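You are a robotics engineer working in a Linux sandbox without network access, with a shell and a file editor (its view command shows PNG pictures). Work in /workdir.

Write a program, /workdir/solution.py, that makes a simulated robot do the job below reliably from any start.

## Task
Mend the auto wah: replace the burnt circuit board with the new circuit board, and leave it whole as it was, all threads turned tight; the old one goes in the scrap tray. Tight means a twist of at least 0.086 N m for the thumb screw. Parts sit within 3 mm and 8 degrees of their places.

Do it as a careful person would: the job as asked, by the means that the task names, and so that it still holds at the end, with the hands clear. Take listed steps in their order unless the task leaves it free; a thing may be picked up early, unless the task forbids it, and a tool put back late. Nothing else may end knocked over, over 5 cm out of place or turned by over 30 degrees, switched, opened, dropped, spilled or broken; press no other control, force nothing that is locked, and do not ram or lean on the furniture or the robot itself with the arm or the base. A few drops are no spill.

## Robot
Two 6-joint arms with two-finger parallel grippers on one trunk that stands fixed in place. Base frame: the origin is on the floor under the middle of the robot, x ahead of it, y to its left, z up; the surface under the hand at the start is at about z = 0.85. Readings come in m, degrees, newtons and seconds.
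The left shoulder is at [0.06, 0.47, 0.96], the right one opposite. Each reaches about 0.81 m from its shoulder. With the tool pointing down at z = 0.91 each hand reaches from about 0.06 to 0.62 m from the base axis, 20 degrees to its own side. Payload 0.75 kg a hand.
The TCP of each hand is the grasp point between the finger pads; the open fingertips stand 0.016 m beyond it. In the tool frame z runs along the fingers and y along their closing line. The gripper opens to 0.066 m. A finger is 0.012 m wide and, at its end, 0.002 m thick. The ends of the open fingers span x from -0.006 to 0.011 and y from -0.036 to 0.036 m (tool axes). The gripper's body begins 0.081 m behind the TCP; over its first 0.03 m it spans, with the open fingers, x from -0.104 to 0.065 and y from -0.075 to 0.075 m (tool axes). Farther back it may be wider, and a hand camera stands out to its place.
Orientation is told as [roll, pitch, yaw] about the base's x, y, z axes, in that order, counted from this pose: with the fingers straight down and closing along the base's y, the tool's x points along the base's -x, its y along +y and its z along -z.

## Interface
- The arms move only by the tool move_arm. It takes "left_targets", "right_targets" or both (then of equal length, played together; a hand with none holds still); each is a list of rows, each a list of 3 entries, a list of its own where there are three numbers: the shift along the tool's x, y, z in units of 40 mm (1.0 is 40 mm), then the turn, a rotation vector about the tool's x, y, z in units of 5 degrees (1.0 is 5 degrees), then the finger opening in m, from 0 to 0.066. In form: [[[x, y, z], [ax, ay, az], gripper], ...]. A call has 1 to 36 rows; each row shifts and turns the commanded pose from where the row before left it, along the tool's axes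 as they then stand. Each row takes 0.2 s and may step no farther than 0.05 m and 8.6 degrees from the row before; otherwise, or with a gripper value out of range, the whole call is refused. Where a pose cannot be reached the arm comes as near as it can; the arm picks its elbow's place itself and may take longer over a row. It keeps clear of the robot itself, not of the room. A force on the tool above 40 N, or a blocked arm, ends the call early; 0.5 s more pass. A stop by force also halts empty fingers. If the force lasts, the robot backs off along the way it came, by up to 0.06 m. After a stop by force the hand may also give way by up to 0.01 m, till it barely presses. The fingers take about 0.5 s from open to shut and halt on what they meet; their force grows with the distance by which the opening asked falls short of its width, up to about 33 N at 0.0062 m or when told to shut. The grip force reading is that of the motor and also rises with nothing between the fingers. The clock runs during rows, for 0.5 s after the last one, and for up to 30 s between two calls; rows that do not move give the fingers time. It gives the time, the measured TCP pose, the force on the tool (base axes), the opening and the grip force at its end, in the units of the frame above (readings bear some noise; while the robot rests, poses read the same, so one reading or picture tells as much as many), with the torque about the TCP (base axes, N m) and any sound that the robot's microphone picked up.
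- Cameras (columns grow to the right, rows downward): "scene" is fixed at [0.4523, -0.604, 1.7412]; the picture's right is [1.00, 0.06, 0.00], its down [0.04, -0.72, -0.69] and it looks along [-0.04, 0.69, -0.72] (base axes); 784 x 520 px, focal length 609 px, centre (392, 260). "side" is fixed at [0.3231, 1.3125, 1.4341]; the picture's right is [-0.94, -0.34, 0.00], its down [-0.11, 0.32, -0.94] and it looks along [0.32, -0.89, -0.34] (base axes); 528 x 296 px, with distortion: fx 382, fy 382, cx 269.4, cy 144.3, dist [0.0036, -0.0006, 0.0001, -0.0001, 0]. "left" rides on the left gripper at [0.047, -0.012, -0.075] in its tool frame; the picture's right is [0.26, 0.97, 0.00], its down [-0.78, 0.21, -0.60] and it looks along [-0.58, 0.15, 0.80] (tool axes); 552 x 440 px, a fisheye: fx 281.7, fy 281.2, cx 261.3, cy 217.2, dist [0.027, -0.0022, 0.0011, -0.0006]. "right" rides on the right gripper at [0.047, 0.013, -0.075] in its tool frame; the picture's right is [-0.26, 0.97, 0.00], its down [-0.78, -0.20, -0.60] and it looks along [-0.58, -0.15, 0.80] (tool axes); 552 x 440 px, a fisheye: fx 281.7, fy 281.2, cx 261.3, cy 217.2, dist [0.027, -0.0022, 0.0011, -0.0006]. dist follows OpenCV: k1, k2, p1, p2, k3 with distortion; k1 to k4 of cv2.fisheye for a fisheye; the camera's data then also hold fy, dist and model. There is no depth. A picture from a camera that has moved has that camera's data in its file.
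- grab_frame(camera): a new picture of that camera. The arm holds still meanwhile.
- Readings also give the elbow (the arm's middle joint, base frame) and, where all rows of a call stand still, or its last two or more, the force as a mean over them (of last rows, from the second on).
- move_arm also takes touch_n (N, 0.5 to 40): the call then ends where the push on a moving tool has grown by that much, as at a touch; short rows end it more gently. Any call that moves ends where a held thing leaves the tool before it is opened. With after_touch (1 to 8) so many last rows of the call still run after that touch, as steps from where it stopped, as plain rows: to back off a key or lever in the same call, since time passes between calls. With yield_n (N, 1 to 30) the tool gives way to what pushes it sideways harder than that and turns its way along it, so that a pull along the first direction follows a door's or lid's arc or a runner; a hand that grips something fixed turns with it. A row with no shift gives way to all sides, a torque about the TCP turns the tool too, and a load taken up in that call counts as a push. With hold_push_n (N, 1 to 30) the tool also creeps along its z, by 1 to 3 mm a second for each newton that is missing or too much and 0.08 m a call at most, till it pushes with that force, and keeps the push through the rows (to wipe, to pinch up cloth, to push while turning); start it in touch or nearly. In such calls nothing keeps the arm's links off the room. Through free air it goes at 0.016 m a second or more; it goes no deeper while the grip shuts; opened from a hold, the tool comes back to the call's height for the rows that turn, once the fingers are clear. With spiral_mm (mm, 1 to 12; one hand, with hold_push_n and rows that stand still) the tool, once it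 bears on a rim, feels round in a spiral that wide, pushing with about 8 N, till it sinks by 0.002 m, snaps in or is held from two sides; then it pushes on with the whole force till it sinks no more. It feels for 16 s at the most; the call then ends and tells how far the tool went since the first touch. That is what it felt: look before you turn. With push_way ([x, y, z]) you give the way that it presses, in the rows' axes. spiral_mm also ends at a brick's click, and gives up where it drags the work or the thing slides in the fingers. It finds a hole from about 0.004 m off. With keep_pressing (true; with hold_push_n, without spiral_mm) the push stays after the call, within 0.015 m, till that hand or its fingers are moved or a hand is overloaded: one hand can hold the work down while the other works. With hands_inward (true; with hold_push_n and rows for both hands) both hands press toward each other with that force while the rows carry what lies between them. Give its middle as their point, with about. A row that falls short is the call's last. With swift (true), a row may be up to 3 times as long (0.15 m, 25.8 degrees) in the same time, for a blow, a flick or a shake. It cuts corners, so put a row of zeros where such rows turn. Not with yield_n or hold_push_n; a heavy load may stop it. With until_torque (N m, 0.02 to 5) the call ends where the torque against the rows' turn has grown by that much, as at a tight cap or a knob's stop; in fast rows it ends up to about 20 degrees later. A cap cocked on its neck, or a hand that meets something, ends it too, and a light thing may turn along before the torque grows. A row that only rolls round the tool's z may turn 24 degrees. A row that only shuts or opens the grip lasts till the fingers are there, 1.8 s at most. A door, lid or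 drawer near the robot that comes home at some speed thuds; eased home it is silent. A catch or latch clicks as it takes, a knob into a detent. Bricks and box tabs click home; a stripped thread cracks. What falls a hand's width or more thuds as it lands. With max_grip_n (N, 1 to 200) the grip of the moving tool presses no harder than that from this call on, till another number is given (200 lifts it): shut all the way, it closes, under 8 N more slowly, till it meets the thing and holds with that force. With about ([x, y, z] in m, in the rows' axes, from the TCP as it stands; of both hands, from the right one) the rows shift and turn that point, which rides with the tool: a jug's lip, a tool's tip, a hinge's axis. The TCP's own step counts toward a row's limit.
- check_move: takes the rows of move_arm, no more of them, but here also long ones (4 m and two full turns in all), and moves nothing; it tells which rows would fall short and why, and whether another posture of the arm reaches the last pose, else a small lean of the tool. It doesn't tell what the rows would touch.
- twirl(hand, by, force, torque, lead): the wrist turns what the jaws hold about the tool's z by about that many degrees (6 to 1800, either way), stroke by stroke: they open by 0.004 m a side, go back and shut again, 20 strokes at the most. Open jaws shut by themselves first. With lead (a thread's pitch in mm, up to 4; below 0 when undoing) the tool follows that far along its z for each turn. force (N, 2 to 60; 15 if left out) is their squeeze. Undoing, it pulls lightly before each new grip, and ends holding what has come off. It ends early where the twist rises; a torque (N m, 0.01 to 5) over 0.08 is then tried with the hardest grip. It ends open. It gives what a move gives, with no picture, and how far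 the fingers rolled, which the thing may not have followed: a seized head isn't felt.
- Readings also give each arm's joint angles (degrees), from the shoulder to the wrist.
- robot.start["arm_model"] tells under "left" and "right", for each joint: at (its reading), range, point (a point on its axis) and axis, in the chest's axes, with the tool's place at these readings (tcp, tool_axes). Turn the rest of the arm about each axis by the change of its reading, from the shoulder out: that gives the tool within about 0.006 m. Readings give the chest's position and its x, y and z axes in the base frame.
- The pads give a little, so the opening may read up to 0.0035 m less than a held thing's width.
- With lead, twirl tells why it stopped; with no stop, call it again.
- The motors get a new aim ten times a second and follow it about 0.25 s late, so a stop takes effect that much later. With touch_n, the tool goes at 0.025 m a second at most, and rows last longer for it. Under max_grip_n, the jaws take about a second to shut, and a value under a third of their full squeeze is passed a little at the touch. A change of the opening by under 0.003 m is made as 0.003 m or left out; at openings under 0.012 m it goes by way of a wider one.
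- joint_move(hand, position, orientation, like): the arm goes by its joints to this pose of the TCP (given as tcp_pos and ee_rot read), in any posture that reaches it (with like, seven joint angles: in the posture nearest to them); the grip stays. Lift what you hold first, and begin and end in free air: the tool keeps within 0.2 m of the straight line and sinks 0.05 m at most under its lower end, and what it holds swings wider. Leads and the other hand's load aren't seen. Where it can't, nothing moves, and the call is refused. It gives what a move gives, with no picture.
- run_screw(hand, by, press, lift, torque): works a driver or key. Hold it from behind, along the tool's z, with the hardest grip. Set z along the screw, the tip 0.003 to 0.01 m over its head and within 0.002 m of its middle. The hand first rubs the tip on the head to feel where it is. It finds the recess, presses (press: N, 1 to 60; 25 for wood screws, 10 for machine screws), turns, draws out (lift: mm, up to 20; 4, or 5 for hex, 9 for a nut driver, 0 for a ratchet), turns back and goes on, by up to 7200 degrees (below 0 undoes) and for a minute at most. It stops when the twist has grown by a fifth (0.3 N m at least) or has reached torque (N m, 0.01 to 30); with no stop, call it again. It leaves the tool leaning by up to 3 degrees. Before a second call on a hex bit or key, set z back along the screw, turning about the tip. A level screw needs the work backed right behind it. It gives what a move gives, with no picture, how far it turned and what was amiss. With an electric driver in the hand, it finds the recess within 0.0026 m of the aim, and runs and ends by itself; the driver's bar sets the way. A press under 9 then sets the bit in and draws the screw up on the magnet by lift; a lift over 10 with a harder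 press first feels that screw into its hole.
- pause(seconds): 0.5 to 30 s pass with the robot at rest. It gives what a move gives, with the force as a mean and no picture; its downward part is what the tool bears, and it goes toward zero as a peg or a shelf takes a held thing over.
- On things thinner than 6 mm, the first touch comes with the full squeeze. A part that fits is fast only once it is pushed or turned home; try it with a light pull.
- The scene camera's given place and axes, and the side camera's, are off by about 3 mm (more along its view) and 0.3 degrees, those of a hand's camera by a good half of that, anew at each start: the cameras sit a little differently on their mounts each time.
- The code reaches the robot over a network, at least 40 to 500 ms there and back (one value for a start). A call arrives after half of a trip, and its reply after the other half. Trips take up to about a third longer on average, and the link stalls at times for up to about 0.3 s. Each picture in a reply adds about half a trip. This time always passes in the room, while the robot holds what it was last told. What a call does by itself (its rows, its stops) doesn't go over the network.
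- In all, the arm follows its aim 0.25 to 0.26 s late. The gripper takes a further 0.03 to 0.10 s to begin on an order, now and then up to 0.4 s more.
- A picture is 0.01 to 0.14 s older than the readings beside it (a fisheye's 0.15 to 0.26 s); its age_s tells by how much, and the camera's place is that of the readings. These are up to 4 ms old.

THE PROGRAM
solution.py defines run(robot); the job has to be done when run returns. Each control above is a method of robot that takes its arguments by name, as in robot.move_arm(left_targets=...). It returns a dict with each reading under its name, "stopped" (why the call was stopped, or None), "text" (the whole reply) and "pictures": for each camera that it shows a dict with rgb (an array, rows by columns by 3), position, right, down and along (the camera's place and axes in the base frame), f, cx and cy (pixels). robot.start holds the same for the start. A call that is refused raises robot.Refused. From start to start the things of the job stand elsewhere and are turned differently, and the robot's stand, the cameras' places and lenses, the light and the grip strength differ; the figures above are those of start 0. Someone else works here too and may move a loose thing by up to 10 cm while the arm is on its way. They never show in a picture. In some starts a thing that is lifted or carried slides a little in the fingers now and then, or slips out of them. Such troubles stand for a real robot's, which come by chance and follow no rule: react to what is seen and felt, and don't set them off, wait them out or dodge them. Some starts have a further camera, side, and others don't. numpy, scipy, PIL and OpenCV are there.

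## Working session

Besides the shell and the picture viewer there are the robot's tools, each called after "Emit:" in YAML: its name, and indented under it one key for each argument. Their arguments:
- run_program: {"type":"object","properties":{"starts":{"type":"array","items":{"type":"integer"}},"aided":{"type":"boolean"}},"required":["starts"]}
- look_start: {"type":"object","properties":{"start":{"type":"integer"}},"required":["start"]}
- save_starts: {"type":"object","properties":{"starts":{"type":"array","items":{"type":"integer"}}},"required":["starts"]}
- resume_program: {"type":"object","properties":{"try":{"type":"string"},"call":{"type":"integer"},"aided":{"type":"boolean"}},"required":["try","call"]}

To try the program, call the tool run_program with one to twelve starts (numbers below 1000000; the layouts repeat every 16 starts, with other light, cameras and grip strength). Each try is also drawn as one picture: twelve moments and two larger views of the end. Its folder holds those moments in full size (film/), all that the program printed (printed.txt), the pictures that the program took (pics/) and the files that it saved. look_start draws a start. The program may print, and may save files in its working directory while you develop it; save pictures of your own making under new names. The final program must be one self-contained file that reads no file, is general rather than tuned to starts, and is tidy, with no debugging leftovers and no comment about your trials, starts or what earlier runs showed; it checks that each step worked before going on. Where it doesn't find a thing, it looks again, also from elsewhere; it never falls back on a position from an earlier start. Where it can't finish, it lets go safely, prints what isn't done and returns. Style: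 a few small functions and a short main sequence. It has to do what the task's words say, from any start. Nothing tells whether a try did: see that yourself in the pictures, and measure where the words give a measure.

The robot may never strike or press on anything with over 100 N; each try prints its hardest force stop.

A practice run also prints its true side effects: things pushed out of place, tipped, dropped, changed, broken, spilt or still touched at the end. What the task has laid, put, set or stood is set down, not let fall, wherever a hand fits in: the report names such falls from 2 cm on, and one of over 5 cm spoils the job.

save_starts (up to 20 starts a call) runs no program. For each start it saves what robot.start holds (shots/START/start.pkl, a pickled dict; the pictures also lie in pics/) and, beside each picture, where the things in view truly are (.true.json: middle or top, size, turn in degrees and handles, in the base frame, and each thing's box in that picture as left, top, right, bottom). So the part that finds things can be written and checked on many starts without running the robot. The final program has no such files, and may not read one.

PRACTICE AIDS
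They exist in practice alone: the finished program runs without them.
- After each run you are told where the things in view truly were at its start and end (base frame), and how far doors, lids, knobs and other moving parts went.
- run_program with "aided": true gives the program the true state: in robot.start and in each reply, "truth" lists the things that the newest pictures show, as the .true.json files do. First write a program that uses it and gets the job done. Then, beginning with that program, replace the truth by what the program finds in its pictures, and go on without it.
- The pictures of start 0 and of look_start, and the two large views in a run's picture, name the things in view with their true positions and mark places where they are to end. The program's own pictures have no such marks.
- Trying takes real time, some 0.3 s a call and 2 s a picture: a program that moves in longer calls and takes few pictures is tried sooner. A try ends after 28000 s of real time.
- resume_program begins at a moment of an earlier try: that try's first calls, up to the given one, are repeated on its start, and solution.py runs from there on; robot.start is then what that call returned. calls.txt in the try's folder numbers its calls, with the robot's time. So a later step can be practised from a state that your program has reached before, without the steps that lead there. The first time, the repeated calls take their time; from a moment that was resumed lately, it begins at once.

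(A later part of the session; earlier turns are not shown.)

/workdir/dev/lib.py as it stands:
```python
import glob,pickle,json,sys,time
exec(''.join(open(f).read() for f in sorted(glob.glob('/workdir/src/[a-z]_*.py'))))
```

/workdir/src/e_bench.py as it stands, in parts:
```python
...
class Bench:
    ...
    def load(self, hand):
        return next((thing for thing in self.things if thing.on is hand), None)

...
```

```bash
cd /workdir && cat src/e_bench.py src/f_moves.py
```

```text
# ---------------------------------------------------------------- what is where

LYING = spread(15, 0, 0, 10)
SEATED = spread(0.7, 0, 0, 0.7)
HELD = spread(1, 1, 1.5, 2)
UNSURE = spread(3, 3, 4, 4)
THREADED = spread(0, 2, 0, 0)
PERCHES = np.array([0, 12, 35, 58]) * MM    # heights over the table at which a fallen thing may rest


class Seat:
    """Where a thing may go on another, and the heights over it at which the hand takes aim, with margins in mm."""

    def __init__(self, on, frames, stops, leeway=2.0):
        self.on, self.frames, self.leeway = on, np.array(frames), leeway * MM
        self.stops = np.array(stops) * MM

    def fits(self, thing):
        steps = np.array([step_to(thing.world(), frame) for frame in self.on.world() @ self.frames])
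        limits = (self.leeway, self.leeway, 0.8 * self.leeway, 3 * DEG, 3 * DEG, 30 * self.leeway)
        return (abs(steps) < limits).all(1).any()

    def holds(self, thing):
        return thing.on is self.on and self.fits(thing)


class Bench:
    """The hands and the things, as far as they are known."""

    def __init__(self, robot):
        self.robot = robot
        self.hands = [Hand(robot, "left"), Hand(robot, "right")]
        self.case, self.plate, self.tray, self.battery = make_case(), make_plate(), make_tray(), make_battery()
        self.old, self.new = make_board("burnt board", "any"), make_board("new board", "yellow")
        self.old.twin, self.new.twin = self.new, self.old
        self.screws = [make_screw(), make_screw()]
        self.things = [self.case, self.plate, self.tray, self.battery, self.old, self.new, *self.screws]
        self.rack = make_rack()
        self.things.append(self.rack)
        self.rack.on, self.rack.frame = self.case, RACK_PLACE
        self.plate.on, self.plate.frame = self.case, np.eye(4)
        for screw, seat in zip(self.screws, SCREW_SEATS):
            screw.on, screw.frame = self.plate, seat

    def known(self):
        return [thing for thing in self.things if thing.frame is not None and thing.root().frame is not None]

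    def load(self, hand):
        return next((thing for thing in self.things if thing.on is hand), None)

    def context(self, thing):
        """What to look at in order to place a thing, and how unsure each is."""
        if thing is self.case and self.plate.on is not None:
            return {self.plate: FIXED} if self.plate.on is thing else {}
        if thing is self.rack:
            return {thing: spread(1.5, 0, 0, 1), **self.context(self.case)}
        if thing in self.screws and thing.on is self.plate:
            return {self.plate: FIXED, thing: THREADED}
        if thing.on is None or thing is self.plate:
            return {thing: FIXED}
        return {thing: SEATED, **self.context(thing.on)}

    def check_load(self, hand, picture):
        """Fit the pose of what the hand holds; it may have slid or swung in the fingers."""
        thing, fits = self.load(hand), []
        held = thing.frame
        for swing, doubt, search in ((0, HELD, 0), *((angle, UNSURE, 24) for angle in (0, 10, -10, 20, -20, 30, -30))):
            thing.frame = FOCUS @ pose(turn=spin((0, swing * DEG, 0))) @ inv(FOCUS) @ held
            frame = track(picture, hand, hand.mount, {hand: FIXED, thing: doubt}, self.known(), search)[thing]
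            fits.append((thing.match, frame))
            if thing.match > 0.8:
                break
        good = 0.95 * max(match for match, _ in fits)
        thing.match, frame = next(fit for fit in fits if fit[0] >= good)
        thing.frame = frame if thing.match > SEEN else held
        debug_print("   load", _show(thing), [round(float(m), 2) for m, _ in fits])  # DEV

    def look(self, hand, spreads, search=0):
        """Correct the poses of the hand, its load and the things by a picture; tells whether the first was seen."""
        picture = hand.picture()
        debug_shot(hand, picture, spreads, search)  # DEV
        if self.load(hand):
            self.check_load(hand, picture)
        if not spreads:
            return True
        doubt = UNSURE if not hand.error.any() else spread(3, 2, 0.5, 2) if search else spread(1.5, 1.5, 0.25, 0.5)
        poses = track(picture, hand, hand.mount, {hand: doubt, **spreads}, self.known(), search)
        seen = [thing for thing in spreads if thing.match > SEEN]
        for thing in seen:
            hand.error, root = step_to(poses[hand], hand.read), thing.root()
            thing.frame, root.frame = poses[thing], poses.get(root, root.frame)
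            if root is self.case or not hand.anchor.any():
                hand.anchor = hand.error
        debug_look(hand, spreads)  # DEV
        return next(iter(spreads)) in seen

    def use(self, hand):
        for other in self.hands:
            if other is not hand:
                other.park()

    def views(self, near, hand):
        """Pictures of a place with their cameras' poses: the scene camera's first, unless a hand is there already."""
        offsets = [(0, 0), (-0.06, 0.08), (-0.06, -0.08), (0.04, 0.16), (0.04, -0.16)]
        for offset in offsets + [None] if hand else [None] + offsets:
            if offset is None:
                picture = Picture(self.robot.grab_frame(camera="scene")["pictures"]["scene"])
                yield picture, picture.frame
            else:
                view = upright((*near[:2, 3] + offset - (0.04, 0), TABLE + 0.2), 0)
                eye = min(self.hands, key=lambda h: norm(h.arm(view)) - 0.1 * (h is hand))
                self.use(eye)
                eye.opening = WIDE
                eye.fly(view)
                picture = eye.picture()
                debug_shot(eye, picture, {}, 0)  # DEV
                yield picture, eye.tool @ eye.mount

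    def find(self, thing, near, span, hand=None):
        """Search for a thing round a place, from one view after another."""
        others = [other for other in self.known() if other is not thing and other.root() is not thing]
        face = make_lid() if thing is self.case is self.plate.on else thing
        near = flat(*near[:2, 3], RIM if thing is self.case else TABLE + thing.base, yaw_of(near))
        for picture, camera in self.views(near, hand):
            heights = PERCHES if hand and thing.grip and picture.fisheye is not None else (0,)
            if search_for(picture, camera, face, near, span, others, heights):
                thing.on, thing.frame = None, face.frame
                return
        raise Trouble(f"the {face.name} was not found")

    def free_spots(self, thing):
        """Poses on the mat where the thing has room, and a cost for each."""
        centre = self.case.world()[:3, 3]
        xs, ys = (centre[k] + np.arange(*MAT[:, k], 15 * MM) for k in (0, 1))
        spots = np.array([flat(0, 0, TABLE + thing.base, yaw * DEG) for yaw in range(0, 360, 30)])
        spots = np.repeat(spots[None], len(xs) * len(ys), 0)
        spots[..., :2, 3] = np.stack(np.meshgrid(xs, ys), -1).reshape(-1, 1, 2)
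        spots = spots.reshape(-1, 4, 4)
        grid = np.stack(np.meshgrid(*np.linspace(-thing.size / 2, thing.size / 2, 4).T, [0], [1]), -1).reshape(-1, 4)
        points = (spots @ grid.T).transpose(0, 2, 1)[..., :3]
        inside = np.minimum(points[..., :2] - centre[:2] - MAT[0], centre[:2] + MAT[1] - points[..., :2])
        room = inside.min((1, 2)) + 0.01
        for other in self.known():
            if other.on is None and other is not thing:
                outside = abs(carry(inv(other.frame), points)[..., :2]) - other.size / 2
                room = np.minimum(room, outside.max(2).min(1))
        costs = 2 * norm(spots[:, :2, 3] - centre[:2], axis=1) + 20 * np.maximum(0.03 - room, 0)
        costs += 0.1 * abs(wrap(azimuth(spots[:, :3, 0]) - yaw_of(thing.world())))
        return spots[room > 0.01], costs[room > 0.01]

    def spot_for(self, hand, thing):
        """The best place on the mat for what the hand holds."""
        spots, costs = self.free_spots(thing)
        return spots[np.argmin(costs + np.minimum(hand.strain(spots @ inv(thing.frame)), 9))]

    def plan(self, thing, seat):
        """The hand, its grip, and the goal: on the seat, or on the mat if there is none or no hand gets there."""
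        def strains(frames):
            return np.array([hand.strain(frames[:, None] @ thing.grip.tools) for hand in self.hands])

        spots, costs = self.free_spots(thing)
        goals, ends = [(None, spot) for spot in spots], strains(spots)
        if seat:
            finals = strains(seat.on.world() @ seat.frames)
            onward = (ends + thing.grip.costs + finals.min(1, keepdims=True)).min((0, 2))
            costs = costs + np.minimum(onward, 9) + 2
            if norm(step_to(thing.world(), seat.on.world())[:2]) > 0.09:
                goals += [(seat, frame) for frame in seat.frames]
                ends, costs = np.hstack([ends, finals]), np.r_[costs, np.zeros(len(seat.frames))]
        total = strains(thing.world()[None]) + thing.grip.costs + ends + costs[:, None]
        hand, goal, grip = np.unravel_index(np.argmin(total), total.shape)
        if np.isinf(total.min()):
            raise Trouble(f"no hand can move the {thing.name}")
        debug_plan(self, thing, hand, grip, goals[goal], total.min())  # DEV
        return self.hands[hand], thing.grip.tools[grip], *goals[goal]


# ---------------------------------------------------------------- picking and placing

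def drawn_back(tool):
    """The pose from which the camera sees at travel height what it would see from tool."""
    return tool @ pose((0, 0, (TRAVEL - tool[2, 3]) / tool[2, 2]))


def visit(bench, hand, thing, tool):
    """Fly over a thing, as for a pose of the tool, and look at it; if it isn't there, search for it."""
    bench.use(hand)
    hand.opening, hand.error = WIDE, hand.anchor
    hand.fly(drawn_back(tool))
    spreads = bench.context(thing)
    if thing.root() is not bench.case:
        spreads[thing.root()] = LYING
    if not bench.look(hand, spreads, search=40):
        missing = thing if any(other.match > SEEN for other in spreads) else thing.root()
        bench.find(missing, missing.world(), 0.13, hand)
        raise Trouble(f"the {missing.name} was not where it had been")


def approach(bench, hand, goal, thing, margin):
    """Steer to goal(), which each picture of a thing makes more exact; tells whether that was seen."""
    hand.settle(goal(), 2.5 * MM, tries=2)
    for _ in range(3):
        seen = bench.look(hand, bench.context(thing)) or bench.look(hand, bench.context(thing), search=10)
        near = hand.is_at(goal(), 2.5 * MM)
        hand.settle(goal(), margin)
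        if near:
            break
    return seen


def pick(bench, hand, thing, grip):
    def goal(height=0):
        return raised(thing.world() @ grip, height)

    hand.opening = thing.grip.opening
    hand.shift(goal(35 * MM))
    if not approach(bench, hand, lambda: goal(18 * MM), thing, 1.5 * MM):
        raise Trouble(f"the {thing.name} has shifted")
    approach(bench, hand, goal, thing, 0.8 * MM)
    hand.grip(0)
    debug_reply(hand, "gripped")  # DEV
    if abs(hand.gap - thing.grip.width) > 2 * MM:
        raise Trouble(f"the grip on the {thing.name} failed")
    thing.pass_to(hand)
    hand.shift(raised(hand.tool, 14 * MM), 3 * MM)
    hand.rise()


def lower(hand, goal):
    """Go down to a pose; where the way is blocked, feel round for it."""
    hand.shift(goal, 2.5 * MM, touching=True)
    for radius in (2 * MM, 3.5 * MM, None):
        debug_print("   lowered to", (-hand.miss(goal) / U).round(1))  # DEV
        if hand.miss(goal)[2] > -6 * MM:
            return
        if radius is None:
            raise Trouble("the way down is blocked")
        hand.wiggle(radius)


def insert(bench, hand, thing, seat, goal):
    """Bring the held thing down stop by stop, and rub it home until it is seen to sit."""
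    for stop, (height, margin) in enumerate(seat.stops):
        lower(hand, goal(height))
        seen = approach(bench, hand, lambda: goal(height), seat.on, margin)
        if thing.match < SEEN or not (seen or stop):
            raise Trouble(f"the {thing.name} can't be lined up with the {seat.on.name}")
    hand.shift(goal(-4 * MM), 2.5 * MM, touching=True)
    debug_print("   pressed to", (-hand.miss(goal()) / U).round(1))  # DEV
    for radius in (2 * MM, 3.5 * MM):
        hand.wiggle(radius)
        bench.look(hand, bench.context(seat.on))
        debug_print("   rubbed to", (-hand.miss(goal()) / U).round(1))  # DEV
        debug_truth(bench, thing)  # DEV
        if seat.fits(thing):
            return
    raise Trouble(f"the {thing.name} doesn't go home")


def put(bench, hand, thing, seat, frame):
    """Set the held thing on a seat or on the mat; tells whether it was seen there afterwards."""
    def goal(height=0):
        return raised(frame if seat is None else seat.on.world() @ frame, height) @ inv(thing.frame)

    hand.fly(goal())
    bench.look(hand, {})
    if seat:
        insert(bench, hand, thing, seat, goal)
    else:
        hand.settle(goal(15 * MM), 2 * MM, tries=3)
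        hand.shift(goal(-4 * MM), 3 * MM, touching=True)
    debug_reply(hand, "down")  # DEV
    hand.grip(thing.grip.opening)
    thing.on, thing.frame = seat and seat.on, frame
    hand.shift(raised(hand.tool, 25 * MM), 5 * MM)
    hand.opening = WIDE
    hand.shift(raised(hand.tool, 10 * MM))
    seen = bench.look(hand, {**bench.context(thing), thing: UNSURE if seat else LYING}, search=16)
    if seen and seat and seat.holds(thing):
        thing.frame = frame
    debug_truth(bench, thing)  # DEV
    return seen


def move(bench, thing, seat=None):
    """Take a thing one stage on its way to a seat, or to the mat; tells whether it got through that stage."""
    hand, grip, seat, frame = bench.plan(thing, seat)
    if seat:                                # the empty hand goes there first, to learn how its readings are off
        visit(bench, hand, seat.on, seat.on.world() @ frame @ grip)
        approach(bench, hand, lambda: raised(seat.on.world() @ frame @ grip, seat.stops[0, 0]), seat.on, 3 * MM)
    error, planned = hand.error, thing.world()
    visit(bench, hand, thing, planned @ grip)
    if (abs(step_to(thing.world(), planned)) > spread(15, 15, 8, 8)).any():
        return False
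    pick(bench, hand, thing, grip)
    if seat:
        hand.error = error
    return put(bench, hand, thing, seat, frame)


def bring(bench, thing, seat):
    return seat.holds(thing) or (move(bench, thing, seat) and seat.holds(thing))


def let_go(bench):
    """After a mishap: set down what a hand still holds, or else note where it fell and free the fingers."""
    for hand in bench.hands:
        thing = bench.load(hand)
        if hand.opening and not thing:
            continue
        hand.wait()
        if thing and not hand.opening and abs(hand.gap - thing.grip.width) < 3 * MM:
            put(bench, hand, thing, None, bench.spot_for(hand, thing))
            continue
        if thing:
            thing.on, thing.frame = None, flat(*thing.world()[:2, 3], TABLE + thing.base, yaw_of(thing.world()))
        hand.grip(min(hand.gap + 8 * MM, WIDE))
        hand.rise()
        if thing:
            bench.find(thing, thing.frame, 0.13, hand)


# ---------------------------------------------------------------- the thumb screws

LOOSE = 2 * MM                              # a head that stands higher than this over the plate is not down


def head_grip(screw, yaw, height=0):
    return upright(carry(screw.world(), (0, 0, 3 * MM + TIP + height)), yaw)


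def go_to_screw(bench, screw):
    """Bring the nearer hand over a screw, with its fingers a little wider than the head."""
    hand = min(bench.hands, key=lambda h: norm(h.arm(head_grip(screw, 0))))
    visit(bench, hand, screw, head_grip(screw, 0))
    hand.opening = 26 * MM
    if not approach(bench, hand, lambda: head_grip(screw, 0, 12 * MM), screw, 1.5 * MM):
        raise Trouble("the back plate has shifted")
    hand.shift(head_grip(screw, 0), 5 * MM)
    return hand


def take_head(bench, hand, screw, roll):
    """Open the fingers, wind the wrist back to this angle and grip the head; tells how high that stands."""
    hand.grip(26 * MM, roll)
    yaw = heading(hand.tool)
    approach(bench, hand, lambda: head_grip(screw, yaw), screw, 1.1 * MM)
    hand.grip(0)
    if abs(hand.gap - 14.5 * MM) > 2 * MM:
        raise Trouble("the grip on a thumb screw failed")
    return screw.frame[2, 3] - SCREW_SEATS[0][2, 3]


def undo(bench, screw):
    """Turn a screw back until it has risen out of its thread."""
    hand = go_to_screw(bench, screw)
    for stroke in range(12):
        height = take_head(bench, hand, screw, -ROLL)
        hand.send(hand.rolls(hand.aim, ROLL))
        if stroke >= 7 and height > LOOSE:
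            hand.grip(26 * MM)
            return True
    raise Trouble("a thumb screw doesn't come loose")


def tighten(bench, screw):
    """Turn a screw in until its head is down and it resists with well over the twist that counts as tight."""
    hand = go_to_screw(bench, screw)
    for twist in [0.15] * 8 + [0.11] * 4:   # fingers that slip on the head before the first still reach the second
        height = take_head(bench, hand, screw, ROLL)
        hand.shift(raised(hand.tool, -1.5 * MM), touching=True)
        hand.send(hand.rolls(hand.aim, -ROLL, 9.5 * DEG), until_torque=twist)
        debug_reply(hand, "turned %.1f" % (height / MM))  # DEV
        if hand.reply["stopped"] and height < LOOSE:
            hand.grip(26 * MM)
            debug_truth(bench, screw)  # DEV
            return True
    raise Trouble("a thumb screw doesn't get tight")
```

```bash
cd /workdir && cat src/g_job.py src/z_dev.py mk.sh; ls; ls dev; ls tries 2>/dev/null | tail -40
```

```text
# ---------------------------------------------------------------- the job

def survey(bench):
    """Find the pedal, the new board and the tray, and show the pedal to each hand that can work at it."""
    bench.find(bench.case, flat(0.38, 0.05, 0), 0.25)
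    for thing in (bench.new, bench.tray):
        bench.find(thing, flat(0.38, bench.case.frame[1, 3] - 0.15, 0), 0.25)
    view, doubt = upright(bench.case.frame[:3, 3], 0), spread(15, 0, 0, 0.5)
    for hand in sorted(bench.hands, key=lambda h: norm(h.arm(view))):
        if np.isfinite(hand.strain(bench.case.frame @ bench.plate.grip.tools)).any():
            bench.use(hand)
            hand.fly(view)
            if not bench.look(hand, {bench.plate: FIXED, bench.case: doubt}, search=50):
                raise Trouble("the pedal was not recognised from close by")
            doubt = FIXED
    return True


def open_pedal(bench):
    if not move(bench, bench.plate):
        return False
    bench.old.on, bench.old.frame = bench.case, BOARD_SEAT
    bench.battery.on, bench.battery.frame = bench.old, BATTERY_SEAT
    return True


def steps(bench):
    """What to do, in order; each function tells whether it saw its step done."""
    in_tray = Seat(bench.tray, [flat(0, 0, TRAY_FLOOR, yaw * DEG) for yaw in (0, 15, -15, 90, -90, 180, 165, -165)],
                   [(32, 2)], leeway=8)
    on_pins = Seat(bench.case, [BOARD_SEAT], [(28, 0.5), (11, 0.45)])
    in_pocket = Seat(bench.new, [BATTERY_SEAT], [(26, 2), (10, 0.45)])
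    on_case = Seat(bench.case, [np.eye(4)], [(13, 0.6), (6, 0.4)])
    return [
        ("find the things", survey),
        ("undo the first screw", undo, bench.screws[0]),
        ("undo the second screw", undo, bench.screws[1]),
        ("take off the back plate", open_pedal),
        ("take out the battery", move, bench.battery),
        ("take out the burnt board", move, bench.old, in_tray),
        ("fit the new board", bring, bench.new, on_pins),
        ("put the burnt board in the scrap tray", bring, bench.old, in_tray),
        ("put the battery back", bring, bench.battery, in_pocket),
        ("put the back plate on", bring, bench.plate, on_case),
        ("tighten the first screw", tighten, bench.screws[0]),
        ("tighten the second screw", tighten, bench.screws[1]),
    ]


def attempt(bench, step, *things, tries=8):
    """Try a step until it is done, each time with empty hands."""
    for _ in range(tries):
        try:
            let_go(bench)
            if step(bench, *things):
                return True
        except (Trouble, bench.robot.Refused) as trouble:
            print(f"Setback: {trouble}.")
            debug_trouble(bench, trouble)  # DEV
    return False


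def withdraw(bench):
    bench.use(None)
    return True


def run(robot):
    robot = Proxy(robot)  # DEV
    bench = Bench(robot)
    to_do = steps(bench)
    debug_resume(bench, to_do)  # DEV
    while to_do and attempt(bench, *to_do[0][1:]):
        to_do.pop(0)
        if debug_step(bench, to_do): break  # DEV
    attempt(bench, withdraw)
    print("Not done: " + ", ".join(step[0] for step in to_do) + "." if to_do else "The auto wah is mended.")
    debug_truth(bench)  # DEV


import pickle, os, copy, sys
np.set_printoptions(precision=4, suppress=True, linewidth=200)
DBG = dict(n=0, quiet=False, last=None, call=0)
RESUME = None   # (run folder, call)
STOP = None
_Picture_init = Picture.__init__
def _init(self, data):
    _Picture_init(self, data); self.data = data
Picture.__init__ = _init
U = spread(1, 1, 1, 1)
def debug_print(*a):
    if DBG['quiet']: return
    if 'log' not in DBG: DBG['log'] = open('log.txt', 'w')
    print(*a, file=DBG['log'], flush=True)
def debug_reply(hand, tag):
    l = hand.reply; h = hand.side
    ex = [x for x in l['text'].split('\n') if not x.startswith(('left_', 'right_', 'chest', 'clock', 'left joints', 'right joints', 'stops so far'))]
    if ex or tag != 'send':
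        debug_print('#%d' % DBG['call'], tag, h, 't=%.1f' % l['clock'], 'tool', hand.tool[:3, 3], l[h + '_ee_rot'], 'F', l[h + '_wrist_force'], 'T', l[h + '_ft_torque'], 'gap', l[h + '_finger_gap'], l[h + '_grip_force'], ' | '.join(ex))
def debug_miss(hand, goal, before, turns, slope, touching):
    debug_print('   miss', (hand.miss(goal) / U).round(1), 'bias', (hand.bias / U).round(1), 'touch' if touching else '')
    with open('moves.pkl', 'ab') as f:
        pickle.dump(dict(side=hand.side, call=DBG['call'], before=before, read=hand.read, aim=hand.aim, turns=turns, slope=slope, slope2=hand.jacobian(), touching=touching,
                         bias=hand.bias.copy(), miss=hand.miss(goal), joints=hand.joints, shoulder=hand.shoulder, F=hand.reply[hand.side + '_wrist_force']), f)
def _state(bench):
    ids = {x: k for k, x in enumerate(bench.things + bench.hands)}
    return dict(things=[(ids.get(t.on), t.frame) for t in bench.things],
                hands=[{k: v for k, v in vars(h).items() if k not in ('robot', 'rest')} for h in bench.hands])
def _restore(bench, state):
    every = bench.things + bench.hands
    for t, (on, frame) in zip(bench.things, state['things']): t.on, t.frame = None if on is None else every[on], frame
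    for h, d in zip(bench.hands, state['hands']): vars(h).update(d)
def debug_shot(hand, picture, spreads=(), search=0, tag=''):
    bench = DBG['bench']
    d = dict(pic=_pack(dict(pictures=dict(p=picture.data)))['pictures']['p'], cam=hand.side, tag=tag or DBG.get('step', ''), state=_state(bench),
             spreads=[(bench.things.index(t), s) for t, s in dict(spreads).items()], truth=DBG.get('truth'), search=search, call=DBG['call'])
    DBG['last'] = d; DBG['lastpic'] = picture; DBG['dump'] = bool(spreads)
    DBG['n'] += 1; pickle.dump(d, open('shot%03d.pkl' % DBG['n'], 'wb'))
    if not spreads: debug_print('   SHOT', DBG['n'], '#%d' % DBG['call'], hand.side)
def debug_fit(picture, edges, close):
    picture.fit = [(e[2], e[5], c) for e, c in zip(edges, close)]
    if DBG.get('lastpic') is picture:
        DBG['last']['fit'] = picture.fit
        pickle.dump(DBG['last'], open('shot%03d.pkl' % DBG['n'], 'wb'))
def _show(t):
    f = t.frame
    if isinstance(t.on, Hand): f = pose(turn=POINT_DOWN) @ f
    r = Rotation.from_matrix(f[:3, :3]).as_euler('xyz', degrees=True)
    return '%s %.2f %s %s' % (t.name.split()[-1], t.match, (f[:3, 3] / MM).round(1).tolist(), r.round(1).tolist())
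def debug_look(hand, spreads):
    debug_print('   LOOK', DBG['n'], '#%d' % DBG['call'], hand.side, (hand.error / U).round(1), ' | '.join(_show(t) for t in spreads))
def debug_plan(bench, thing, hand, grip, goal, cost):
    g = thing.grip.tools[grip]
    debug_print('   PLAN', thing.name, bench.hands[hand].side, 'yaw', round(heading(g) / DEG), 'lean', round(np.arcsin((spin((0, 0, -heading(g))) @ g[:3, 2])[0]) / DEG),
                'to', goal[0] and goal[0].on.name, goal[1][:3, 3], round(yaw_of(goal[1]) / DEG), 'cost %.2f' % cost)
def debug_truth(bench, thing=None):
    if 'truth' not in bench.robot.start: return
    for t in bench.robot.grab_frame(camera='scene')['truth']:
        names = ('board', 'blue batt', 'plate', 'screw', 'pedal case', 'scrap') if thing is None else (thing.name.split()[0].replace('battery', 'blue batt'), 'pedal case')
        if any(n in t['name'] for n in names) and 'centre' in t:
            debug_print('   TRUE', t['name'], t['centre'], t['yaw'], t['tilt'], t['foot_top_z'])
def debug_step(bench, to_do):
    DBG['step'] = to_do[0][0] if to_do else 'end'
    clock = max(h.reply['clock'] for h in bench.hands)
    debug_print('=== STEP', DBG['step'], '#%d' % DBG['call'], 't=%.0f' % clock)
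    pickle.dump((len(to_do), DBG['n'], _state(bench)), open('ckpt%04d.pkl' % DBG['call'], 'wb'))
    DBG['to_do'] = to_do
    return STOP is not None and STOP in DBG['step']
def debug_trouble(bench, trouble):
    debug_print('!!! TROUBLE', trouble, '#%d' % DBG['call'], 't=%.0f' % max(h.reply['clock'] for h in bench.hands))
    debug_truth(bench)
    if 'to_do' in DBG: pickle.dump((len(DBG['to_do']), DBG['n'], _state(bench)), open('ckpt%04d.pkl' % DBG['call'], 'wb'))
    DBG['troubles'] = DBG.get('troubles', 0) + 1
    if DBG['troubles'] > MAX_TROUBLES: raise SystemError('too many troubles')
MAX_TROUBLES = 8
def debug_resume(bench, to_do):
    DBG['bench'] = bench
    if RESUME:
        left, DBG['n'], state = pickle.load(open('/workdir/runs/%s/ckpt%04d.pkl' % RESUME, 'rb'))
        _restore(bench, state); del to_do[:len(to_do) - left]; DBG['call'] = RESUME[1]
    DBG['to_do'] = to_do
def _pack(r):
    r = dict(r)
    if r.get('pictures'):
        r['pictures'] = {c: {**p, 'rgb': cv2.imencode('.png', p['rgb'])[1]} for c, p in r['pictures'].items()}
    return r
class Proxy:
    def __init__(self, robot):
        self.robot = robot; self.Refused = robot.Refused
        self.start = pickle.load(open('/workdir/runs/%s/start.pkl' % RESUME[0], 'rb')) if RESUME else robot.start
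        pickle.dump(self.start, open('start.pkl', 'wb'))
    def __getattr__(self, name):
        def call(**k):
            DBG['call'] += 1
            r = getattr(self.robot, name)(**k)
            if r.get('truth'): DBG['truth'] = r['truth']
            return r
        return call
#!/bin/bash
# mk.sh [python line to append]
cd /workdir; cat src/[a-y]_*.py src/z_dev.py > solution.py; for l in "$@"; do echo "$l" >> solution.py; done; python3 -m py_compile solution.py
__pycache__
dev
mk.sh
pics
runs
shots
solution.py
src
src_old1
src_old2
src_old3
start0
b1.py
b2.py
b3.py
b4.py
b5.py
base.py
c.png
c2.png
crop.py
e1.py
e2.py
e3.py
e4.py
e5.py
e6.py
e7.py
exp_arm.py
exp_arm2.py
exp_bat.py
exp_screw.py
fing.pkl
fing.py
fr.py
fr2.py
fr3.py
geo.py
hist.py
hole.py
lag.py
lag2.py
lagdata.pkl
lagdata.py
lagplot.py
lagplot2.py
lagplot3.py
lagplot4.py
lay.py
lib.py
multi.py
rack.py
rack2.py
rack3.py
rackc.pkl
racko.pkl
rec.py
rec2.py
rec3.py
rep.py
scenes0.png
scenes1.png
scenes2.png
scenes3.png
screwtruth.py
sheet.py
show.py
t_bat.py
t_bat2.py
t_find.py
t_plan.py
t_scr.py
t_tray.py
tops.py
```

View /workdir/start0/pics/000_scene.png

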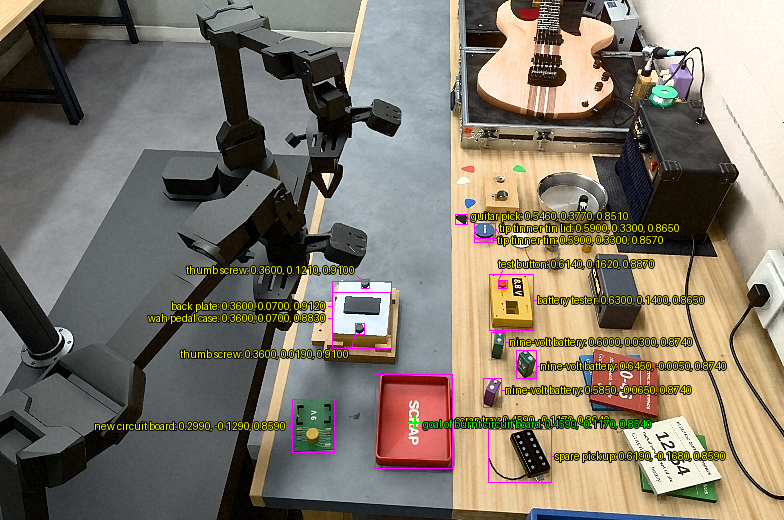

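```bash
cd /workdir && ls runs | tail -60; cat dev/exp_screw.py dev/exp_arm2.py; cat dev/show.py
```

```text
002_start0
003_start0
004_start3
005_start3
006_start3
007_start3
008_start3
009_start3
010_start3
011_start3
012_start3
013_start3
014_start3
015_start3
016_start3
017_start1
017_start3
017_start6
017_start9
018_start1
019_start0
019_start10
019_start11
019_start13
019_start15
019_start2
019_start3
019_start5
019_start6
019_start9
020_start9
021_start3
021_start9
022_start13
022_start3
022_start5
022_start9
023_start3

def run(robot):
    robot = Proxy(robot)
    bench = Bench(robot)
    to_do = steps(bench)
    debug_resume(bench, to_do)
    survey(bench)
    screw = bench.screws[0]
    undo(bench, screw)
    debug_step(bench, to_do)
    hand = go_to_screw(bench, screw)
    take_head(bench, hand, screw, hand.rolled(upright(hand.tool[:3, 3], 0)))
    screw.frame = raised(SCREW_SEATS[0], 4 * MM)
    screw.pass_to(hand)
    screw.frame = flat(*screw.frame[:3, 3]) @ pose(turn=screw.frame[:3, :3])
    hand.shift(raised(hand.tool, 14 * MM), 3 * MM)
    hand.rise()
    for on, frame, entry in ((bench.rack, RACK_SEATS[0], 12 * MM), (bench.plate, raised(SCREW_SEATS[0], 4 * MM), 8 * MM)):
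        def goal(height=0, off=(0, 0)):
            return pose((off[0] * MM, off[1] * MM, 0)) @ raised(on.world() @ frame, height) @ inv(screw.frame)
        hand.fly(goal()); bench.look(hand, bench.context(on), search=20)
        hand.shift(goal(entry + 22 * MM)); bench.look(hand, bench.context(on))
        debug_truth(bench, screw)
        for off in [(0, 0), (0, 0), (.8, 0), (-.8, 0), (0, .8), (0, -.8), (1.5, 0), (-1.5, 0), (0, 1.5), (0, -1.5), 'spiral']:
            hand.shift(goal(entry + 11 * MM), 4 * MM)
            bench.look(hand, bench.context(on))
            if off == 'spiral':
                hand.shift(goal(entry + 4 * MM, (1.5, 1.5)), 3 * MM)
                t0 = hand.reply['clock']
                hand.note(robot.move_arm(**{hand.side + '_targets': [[[0, 0, 0], [0, 0, 0], 0]] * 4}, hold_push_n=2, spiral_mm=4))
                hand.aim = pose(hand.read[:3, 3].round(4), hand.read[:3, :3])
                debug_reply(hand, 'spiral %.1f s' % (hand.reply['clock'] - t0))
            else:
                hand.shift(goal(entry + 4 * MM, off), 3 * MM)
                hand.dip(goal(entry, off), 5 * MM)
            debug_print('### PECK', on.name, off, (-hand.miss(goal(entry)) / U).round(1), hand.reply[hand.side + '_wrist_force'])
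            if off in ((0, 0), 'spiral'):
                bench.look(hand, bench.context(on)); debug_truth(bench, screw)
            hand.shift(raised(hand.tool, hand.miss(goal(entry + 11 * MM))[2]), 3 * MM)
        hand.rise()

def run(robot):
    robot = Proxy(robot)
    bench = Bench(robot)
    hand = bench.hands[0]
    hand.fly(upright((0.38, 0.15, 0.99), 0))
    hand.shift(upright((0.38, 0.15, 0.97), 0))
    rec = []
    def go(tag, step):
        before, slope = hand.read, hand.jacobian()
        hand.exact = nudged(getattr(hand, 'exact', hand.aim), np.array(step) * U)
        hand.send([hand.exact])
        did = np.linalg.solve(slope, step_to(hand.read, before)) / DEG
        rec.append((tag, 0, 1, did, hand.read, hand.aim, hand.joints, hand.reply['left_wrist_force']))
    r = np.sqrt(.5)
    for tag, step, n in (('z', (0, 0, -.5, 0, 0, 0), 14), ('yaw', (0, 0, 0, 0, 0, .1), 24), ('yaw', (0, 0, 0, 0, 0, -.23), 12),
                         ('roll', (0, 0, 0, .1, 0, 0), 24), ('pitch', (0, 0, 0, 0, .15, 0), 16),
                         ('rad', (.5 * r, -.5 * r, 0, 0, 0, 0), 18), ('rad', (-.5 * r, .5 * r, 0, 0, 0, 0), 18),
                         ('tan', (.4 * r, .4 * r, 0, 0, 0, 0), 14), ('tan', (-.4 * r, -.4 * r, 0, 0, 0, 0), 16)):
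        for _ in range(n): go(tag, step)
    pickle.dump(rec, open('rec.pkl', 'wb'))
# show.py run idx,idx,.. [scale] [cols] [crop]
import sys,pickle,glob,cv2,numpy as np
from PIL import Image, ImageDraw
d=glob.glob('/workdir/runs/%s*'%sys.argv[1])[0]
idx=[]
for x in sys.argv[2].split(','):
    a=x.split('-');idx+=list(range(int(a[0]),int(a[-1])+1))
sc=float(sys.argv[3]) if len(sys.argv)>3 else 1
cols=int(sys.argv[4]) if len(sys.argv)>4 else 3
crop=tuple(int(x) for x in sys.argv[5].split(',')) if len(sys.argv)>5 and sys.argv[5]!='-' else None
ims=[]
for i in idx:
    s=pickle.load(open(f'{d}/shot{i:03d}.pkl','rb'))
    im=Image.fromarray(cv2.imdecode(s['pic']['rgb'],1))
    if crop: im=im.crop(crop)
    im=im.resize((int(im.width*sc),int(im.height*sc)),Image.BICUBIC);D=ImageDraw.Draw(im)
    if len(sys.argv)<7:
      for uv,ok,c in s.get('fit',[]):
        for p,o,k in zip((uv+.5-(crop[:2] if crop else 0))*sc,ok,c):
            D.ellipse([p[0]-1,p[1]-1,p[0]+1,p[1]+1],fill=(0,255,0) if o and k else (255,0,0) if o else (255,0,255))
    D.text((3,3),f"{i} {s['cam']} {s['tag']}",fill=(255,0,255))
    ims.append(im)
w=max(i.width for i in ims);h=max(i.height for i in ims)
cols=min(cols,len(ims))
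W=Image.new('RGB',(w*cols,h*((len(ims)+cols-1)//cols)))
for k,im in enumerate(ims): W.paste(im,((k%cols)*w,(k//cols)*h))
W.save('/workdir/dev/c.png')
```

```bash
cd /workdir && cat dev/rec3.py; python3 - <<'E'
import pickle,numpy as np
np.set_printoptions(precision=2,suppress=True,linewidth=200)
rec=pickle.load(open('/workdir/runs/023_start3/rec.pkl','rb'))
r=np.sqrt(.5)
p0=None
for tag,_,_,did,read,aim,j,F in rec:
    if tag in('rad','tan','z'):
        d=lambda p:np.array([(p[0]-p[1])*r,(p[0]+p[1])*r,p[2]])*1000
        if p0 is None or tag!=lt: p0=d(read[:3,3]);a0=d(aim[:3,3])
        lt=tag
        print(tag,d(aim[:3,3])-a0,d(read[:3,3])-p0,did)
E
```

```text
exec(open('/workdir/dev/lib.py').read())
rec=pickle.load(open(f'/workdir/runs/{sys.argv[1]}/rec.pkl','rb'))
e=lambda f:Rotation.from_matrix(f[:3,:3]@POINT_DOWN).as_euler('xyz',degrees=True)
q0=rec[0][6]; p0=rec[0][4][:3,3]; R=spin((0,0,np.pi/4))
for r in rec:
    print('%-5s'%r[0],'aim %5.2f %5.2f %5.2f'%tuple(e(r[5])),'read %4.1f %4.1f %4.1f'%tuple(e(r[4])),'aim %5.1f %5.1f %5.1f'%tuple(R@(r[5][:3,3]-p0)/MM),'at %5.1f %5.1f %5.1f'%tuple(R@(r[4][:3,3]-p0)/MM),'q',' '.join('%4.1f'%x for x in np.delete(r[6]-q0,2)/DEG))
z [0. 0. 0.] [0. 0. 0.] [-0.01 -0.05  0.33  0.   -0.28 -0.01]
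z [ 0.   0.  -0.5] [-0.14  0.   -1.5 ] [ 0.    0.03  0.25  0.   -0.28 -0.  ]
z [ 0.  0. -1.] [-0.21  0.07 -1.8 ] [-0.01 -0.    0.06  0.   -0.06 -0.01]
z [ 0.   0.  -1.5] [-0.07  0.07 -2.  ] [-0.    0.04 -0.02  0.   -0.02 -0.  ]
z [ 0.  0. -2.] [-0.21 -0.21 -2.4 ] [ 0.04 -0.01  0.1   0.   -0.08  0.04]
z [ 0.   0.  -2.5] [ 0.28 -0.14 -2.9 ] [-0.04  0.07 -0.01  0.07 -0.13 -0.05]
z [ 0.  0. -3.] [ 0.28 -0.14 -3.1 ] [ 0.03  0.06 -0.05 -0.07  0.06  0.04]
z [ 0.   0.  -3.5] [ 0.14  0.   -4.1 ] [-0.02  0.01  0.18  0.   -0.19 -0.02]
z [ 0.  0. -4.] [ 0.   0.  -4.3] [ 0.   -0.02  0.07  0.   -0.05 -0.  ]
z [ 0.   0.  -4.5] [ 0.42  0.   -5.  ] [-0.    0.11 -0.03  0.   -0.08 -0.  ]
z [ 0.  0. -5.] [ 0.07 -0.21 -5.7 ] [ 0.03 -0.04  0.2   0.   -0.16  0.03]
z [ 0.   0.  -5.5] [ 0.   -0.14 -6.  ] [-0.01 -0.    0.06  0.   -0.06 -0.01]
z [ 0.  0. -6.] [-0.14 -0.14 -7.4 ] [ 0.    0.03  0.23  0.   -0.26 -0.  ]
z [ 0.   0.  -6.5] [-0.28 -0.14 -7.6 ] [ 0.03  0.03 -0.   -0.07  0.05  0.05]
rad [0. 0. 0.] [0. 0. 0.] [ 0.    0.17 -0.17 -0.    0.14 -0.  ]
rad [0.42 0.   0.  ] [0.35 0.07 0.6 ] [-0.01  0.05 -0.19 -0.    0.14 -0.01]
rad [ 0.99 -0.    0.  ] [0.49 0.07 0.2 ] [-0.    0.04  0.01  0.   -0.05 -0.  ]
rad [1.41 0.   0.  ] [0.64 0.07 0.2 ] [-0.    0.03 -0.04 -0.    0.02 -0.  ]
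rad [1.98 0.   0.  ] [ 1.48  0.07 -0.1 ] [-0.    0.18 -0.23 -0.    0.05 -0.  ]
rad [ 2.4 -0.   0. ] [1.63 0.07 0.4 ] [-0.    0.01 -0.11 -0.    0.1   0.  ]
rad [2.97 0.   0.  ] [1.7  0.14 0.  ] [-0.01  0.03  0.03  0.01 -0.06  0.09]
rad [3.39 0.   0.  ] [3.04 0.07 0.4 ] [ 0.01  0.25 -0.48 -0.01  0.23 -0.09]
rad [ 3.96 -0.    0.  ] [3.11 0.14 0.3 ] [-0.01  0.12 -0.16 -0.    0.18 -0.01]
rad [4.38 0.   0.  ] [3.25 0.14 0.3 ] [-0.    0.03 -0.04 -0.    0.02 -0.  ]
rad [4.95 0.   0.  ] [4.03 0.07 0.3 ] [-0.02  0.11 -0.17  0.07 -0.   -0.03]
rad [ 5.37 -0.    0.  ] [4.1  0.14 0.4 ] [-0.01  0.01 -0.04  0.01  0.03  0.09]
rad [5.94 0.   0.  ] [4.81 0.28 0.4 ] [-0.02  0.14 -0.23 -0.    0.08 -0.02]
rad [6.36 0.   0.  ] [4.95 0.28 0.2 ] [ 0.03  0.09 -0.09 -0.07  0.08  0.04]
rad [6.93 0.   0.  ] [ 6.01 -0.07  0.5 ] [ 0.01  0.15 -0.31  0.07  0.08  0.  ]
rad [ 7.5 -0.   0. ] [6.08 0.   0.3 ] [-0.01  0.02  0.   -0.   -0.03 -0.01]
rad [7.92 0.   0.  ] [ 7.78  0.14 -0.3 ] [ 0.01  0.32 -0.39 -0.07  0.    0.02]
rad [8.49 0.   0.  ] [ 7.92  0.14 -0.2 ] [-0.    0.03 -0.06 -0.    0.03  0.  ]
rad [7.92 0.   0.  ] [ 7.92  0.14 -0.2 ] [-0.  0.  0.  0.  0. -0.]
rad [ 7.5 -0.   0. ] [ 8.06  0.14 -0.1 ] [-0.    0.03 -0.06 -0.    0.03  0.  ]
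rad [6.93 0.   0.  ] [ 8.13  0.21 -0.1 ] [-0.01  0.01 -0.02 -0.    0.01 -0.01]
rad [6.36 0.   0.  ] [ 8.06  0.14 -0.1 ] [ 0.01 -0.01  0.02  0.   -0.01  0.01]
rad [5.94 0.   0.  ] [ 8.06  0.14 -0.2 ] [-0.    0.    0.01  0.   -0.02 -0.  ]
rad [ 5.37 -0.    0.  ] [ 7.92  0.14 -0.3 ] [-0.03  0.03 -0.02  0.07  0.06 -0.04]
rad [4.95 0.   0.  ] [ 6.93  0.14 -1.5 ] [ 0.03 -0.01  0.25 -0.07 -0.03  0.03]
rad [4.38 0.   0.  ] [ 5.44  0.35 -3.2 ] [-0.05 -0.08  0.48  0.06 -0.18 -0.07]
rad [ 3.96 -0.    0.  ] [ 5.02  0.07 -4.1 ] [ 0.04  0.05  0.1   0.   -0.01  0.03]
rad [3.39 0.   0.  ] [ 4.24  0.14 -5.3 ] [-0.01 -0.01  0.25 -0.   -0.11 -0.01]
rad [2.97 0.   0.  ] [ 4.1   0.14 -5.3 ] [ 0.   -0.03  0.05  0.   -0.02 -0.  ]
rad [ 2.4 -0.   0. ] [ 4.03  0.21 -5.3 ] [-0.01 -0.01  0.02 -0.   -0.01 -0.01]
rad [1.98 0.   0.  ] [ 3.96  0.14 -5.3 ] [ 0.01 -0.01  0.02  0.   -0.01  0.01]
rad [1.41 0.   0.  ] [ 3.89  0.21 -5.2 ] [-0.01 -0.02  0.01 -0.    0.01 -0.01]
rad [ 0.99 -0.    0.  ] [ 2.62  0.21 -7.  ] [ 0.    0.02  0.34 -0.   -0.07 -0.01]
rad [0.42 0.   0.  ] [ 2.76  0.21 -7.  ] [-0.   -0.07  0.11  0.   -0.18  0.01]
rad [0. 0. 0.] [ 1.27  0.14 -8.7 ] [ 0.01 -0.13  0.54 -0.   -0.27  0.  ]
rad [-0.57  0.    0.  ] [ 1.27  0.14 -8.5 ] [ 0.   -0.01 -0.03 -0.    0.03  0.  ]
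tan [0. 0. 0.] [0. 0. 0.] [-0.01 -0.02  0.01 -0.    0.01 -0.01]
tan [-0.    0.42  0.  ] [-0.07 -0.07  0.  ] [ 0.01 -0.01  0.02  0.   -0.01  0.01]
tan [0.   0.71 0.  ] [-0.14  0.    0.2 ] [-0.01 -0.02 -0.   -0.    0.03 -0.01]
tan [-0.    1.13  0.  ] [-0.07  0.78  0.3 ] [-0.1   0.01 -0.03 -0.01  0.03 -0.09]
tan [0.   1.56 0.  ] [-0.21  0.78  0.4 ] [ 0.   -0.03  0.03 -0.    0.    0.  ]
tan [0.   1.98 0.  ] [-0.21  0.78  0.5 ] [ 0.   -0.   -0.01 -0.    0.02  0.  ]
tan [-0.   2.4  0. ] [-0.42  1.84  0.7 ] [-0.13 -0.05  0.04 -0.01  0.01 -0.13]
tan [0.   2.83 0.  ] [-0.49  1.91  0.8 ] [-0.04 -0.07  0.08  0.07 -0.09 -0.05]
tan [-0.    3.11  0.  ] [-0.49  1.91  0.8 ] [-0.  0. -0. -0.  0. -0.]
tan [0.   3.54 0.  ] [-0.57  2.12  0.9 ] [-0.03 -0.02  0.01 -0.    0.01 -0.03]
tan [-0.    3.96  0.  ] [-0.57  2.4   1.1 ] [-0.   -0.06  0.05 -0.07 -0.06  0.01]
tan [0.   4.38 0.  ] [-0.57  3.39  1.3 ] [-0.12 -0.01 -0.03 -0.01  0.03 -0.12]
tan [-0.    4.81  0.  ] [-0.57  3.39  1.4 ] [ 0.   -0.   -0.01 -0.    0.02  0.  ]
tan [-0.    5.23  0.  ] [-0.64  3.46  1.5 ] [-0.01 -0.02  0.01 -0.    0.01 -0.01]
tan [-0.    4.81  0.  ] [-0.64  3.46  1.6 ] [ 0.   -0.   -0.01 -0.    0.02  0.  ]
tan [0.   4.38 0.  ] [-0.57  3.54  1.8 ] [-0.01  0.01 -0.05 -0.    0.04 -0.01]
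tan [-0.    3.96  0.  ] [-0.71  3.68  1.7 ] [-0.05 -0.07  0.13  0.07 -0.13 -0.06]
tan [0.   3.54 0.  ] [-0.78  3.75  1.8 ] [-0.01 -0.02  0.01 -0.    0.01 -0.01]
tan [-0.    3.11  0.  ] [-0.78  3.75  1.8 ] [-0.  0. -0. -0.  0. -0.]
tan [0.   2.83 0.  ] [-0.92  3.75  1.9 ] [-0.   -0.03  0.03 -0.    0.   -0.  ]
tan [-0.   2.4  0. ] [-0.92  3.75  2.  ] [ 0.   -0.   -0.01 -0.    0.02  0.  ]
tan [0.   1.98 0.  ] [-0.92  3.61  2.  ] [ 0.02 -0.    0.    0.   -0.    0.02]
tan [0.   1.56 0.  ] [-0.99  3.54  2.1 ] [ 0.01 -0.02  0.01  0.    0.01  0.01]
tan [-0.    1.13  0.  ] [-0.85  2.26  2.2 ] [ 0.16  0.02 -0.05  0.01  0.03  0.15]
tan [0.   0.71 0.  ] [-0.85  2.26  2.3 ] [ 0.03 -0.05  0.06 -0.07 -0.08  0.04]
tan [-0.    0.42  0.  ] [-0.85  2.26  2.4 ] [ 0.   -0.   -0.01 -0.    0.02  0.  ]
tan [0. 0. 0.] [-0.85  2.12  2.6 ] [ 0.02 -0.01 -0.03  0.    0.03  0.02]
tan [-0.   -0.42  0.  ] [-0.85  1.27  2.6 ] [ 0.1  -0.    0.    0.01 -0.    0.1 ]
tan [ 0.   -0.85  0.  ] [-0.85  1.13  2.8 ] [ 0.02 -0.01 -0.03  0.    0.03  0.02]
tan [ 0.   -1.27  0.  ] [-0.99  0.28  3.  ] [ 0.1  -0.04  0.02  0.01  0.02  0.1 ]
```

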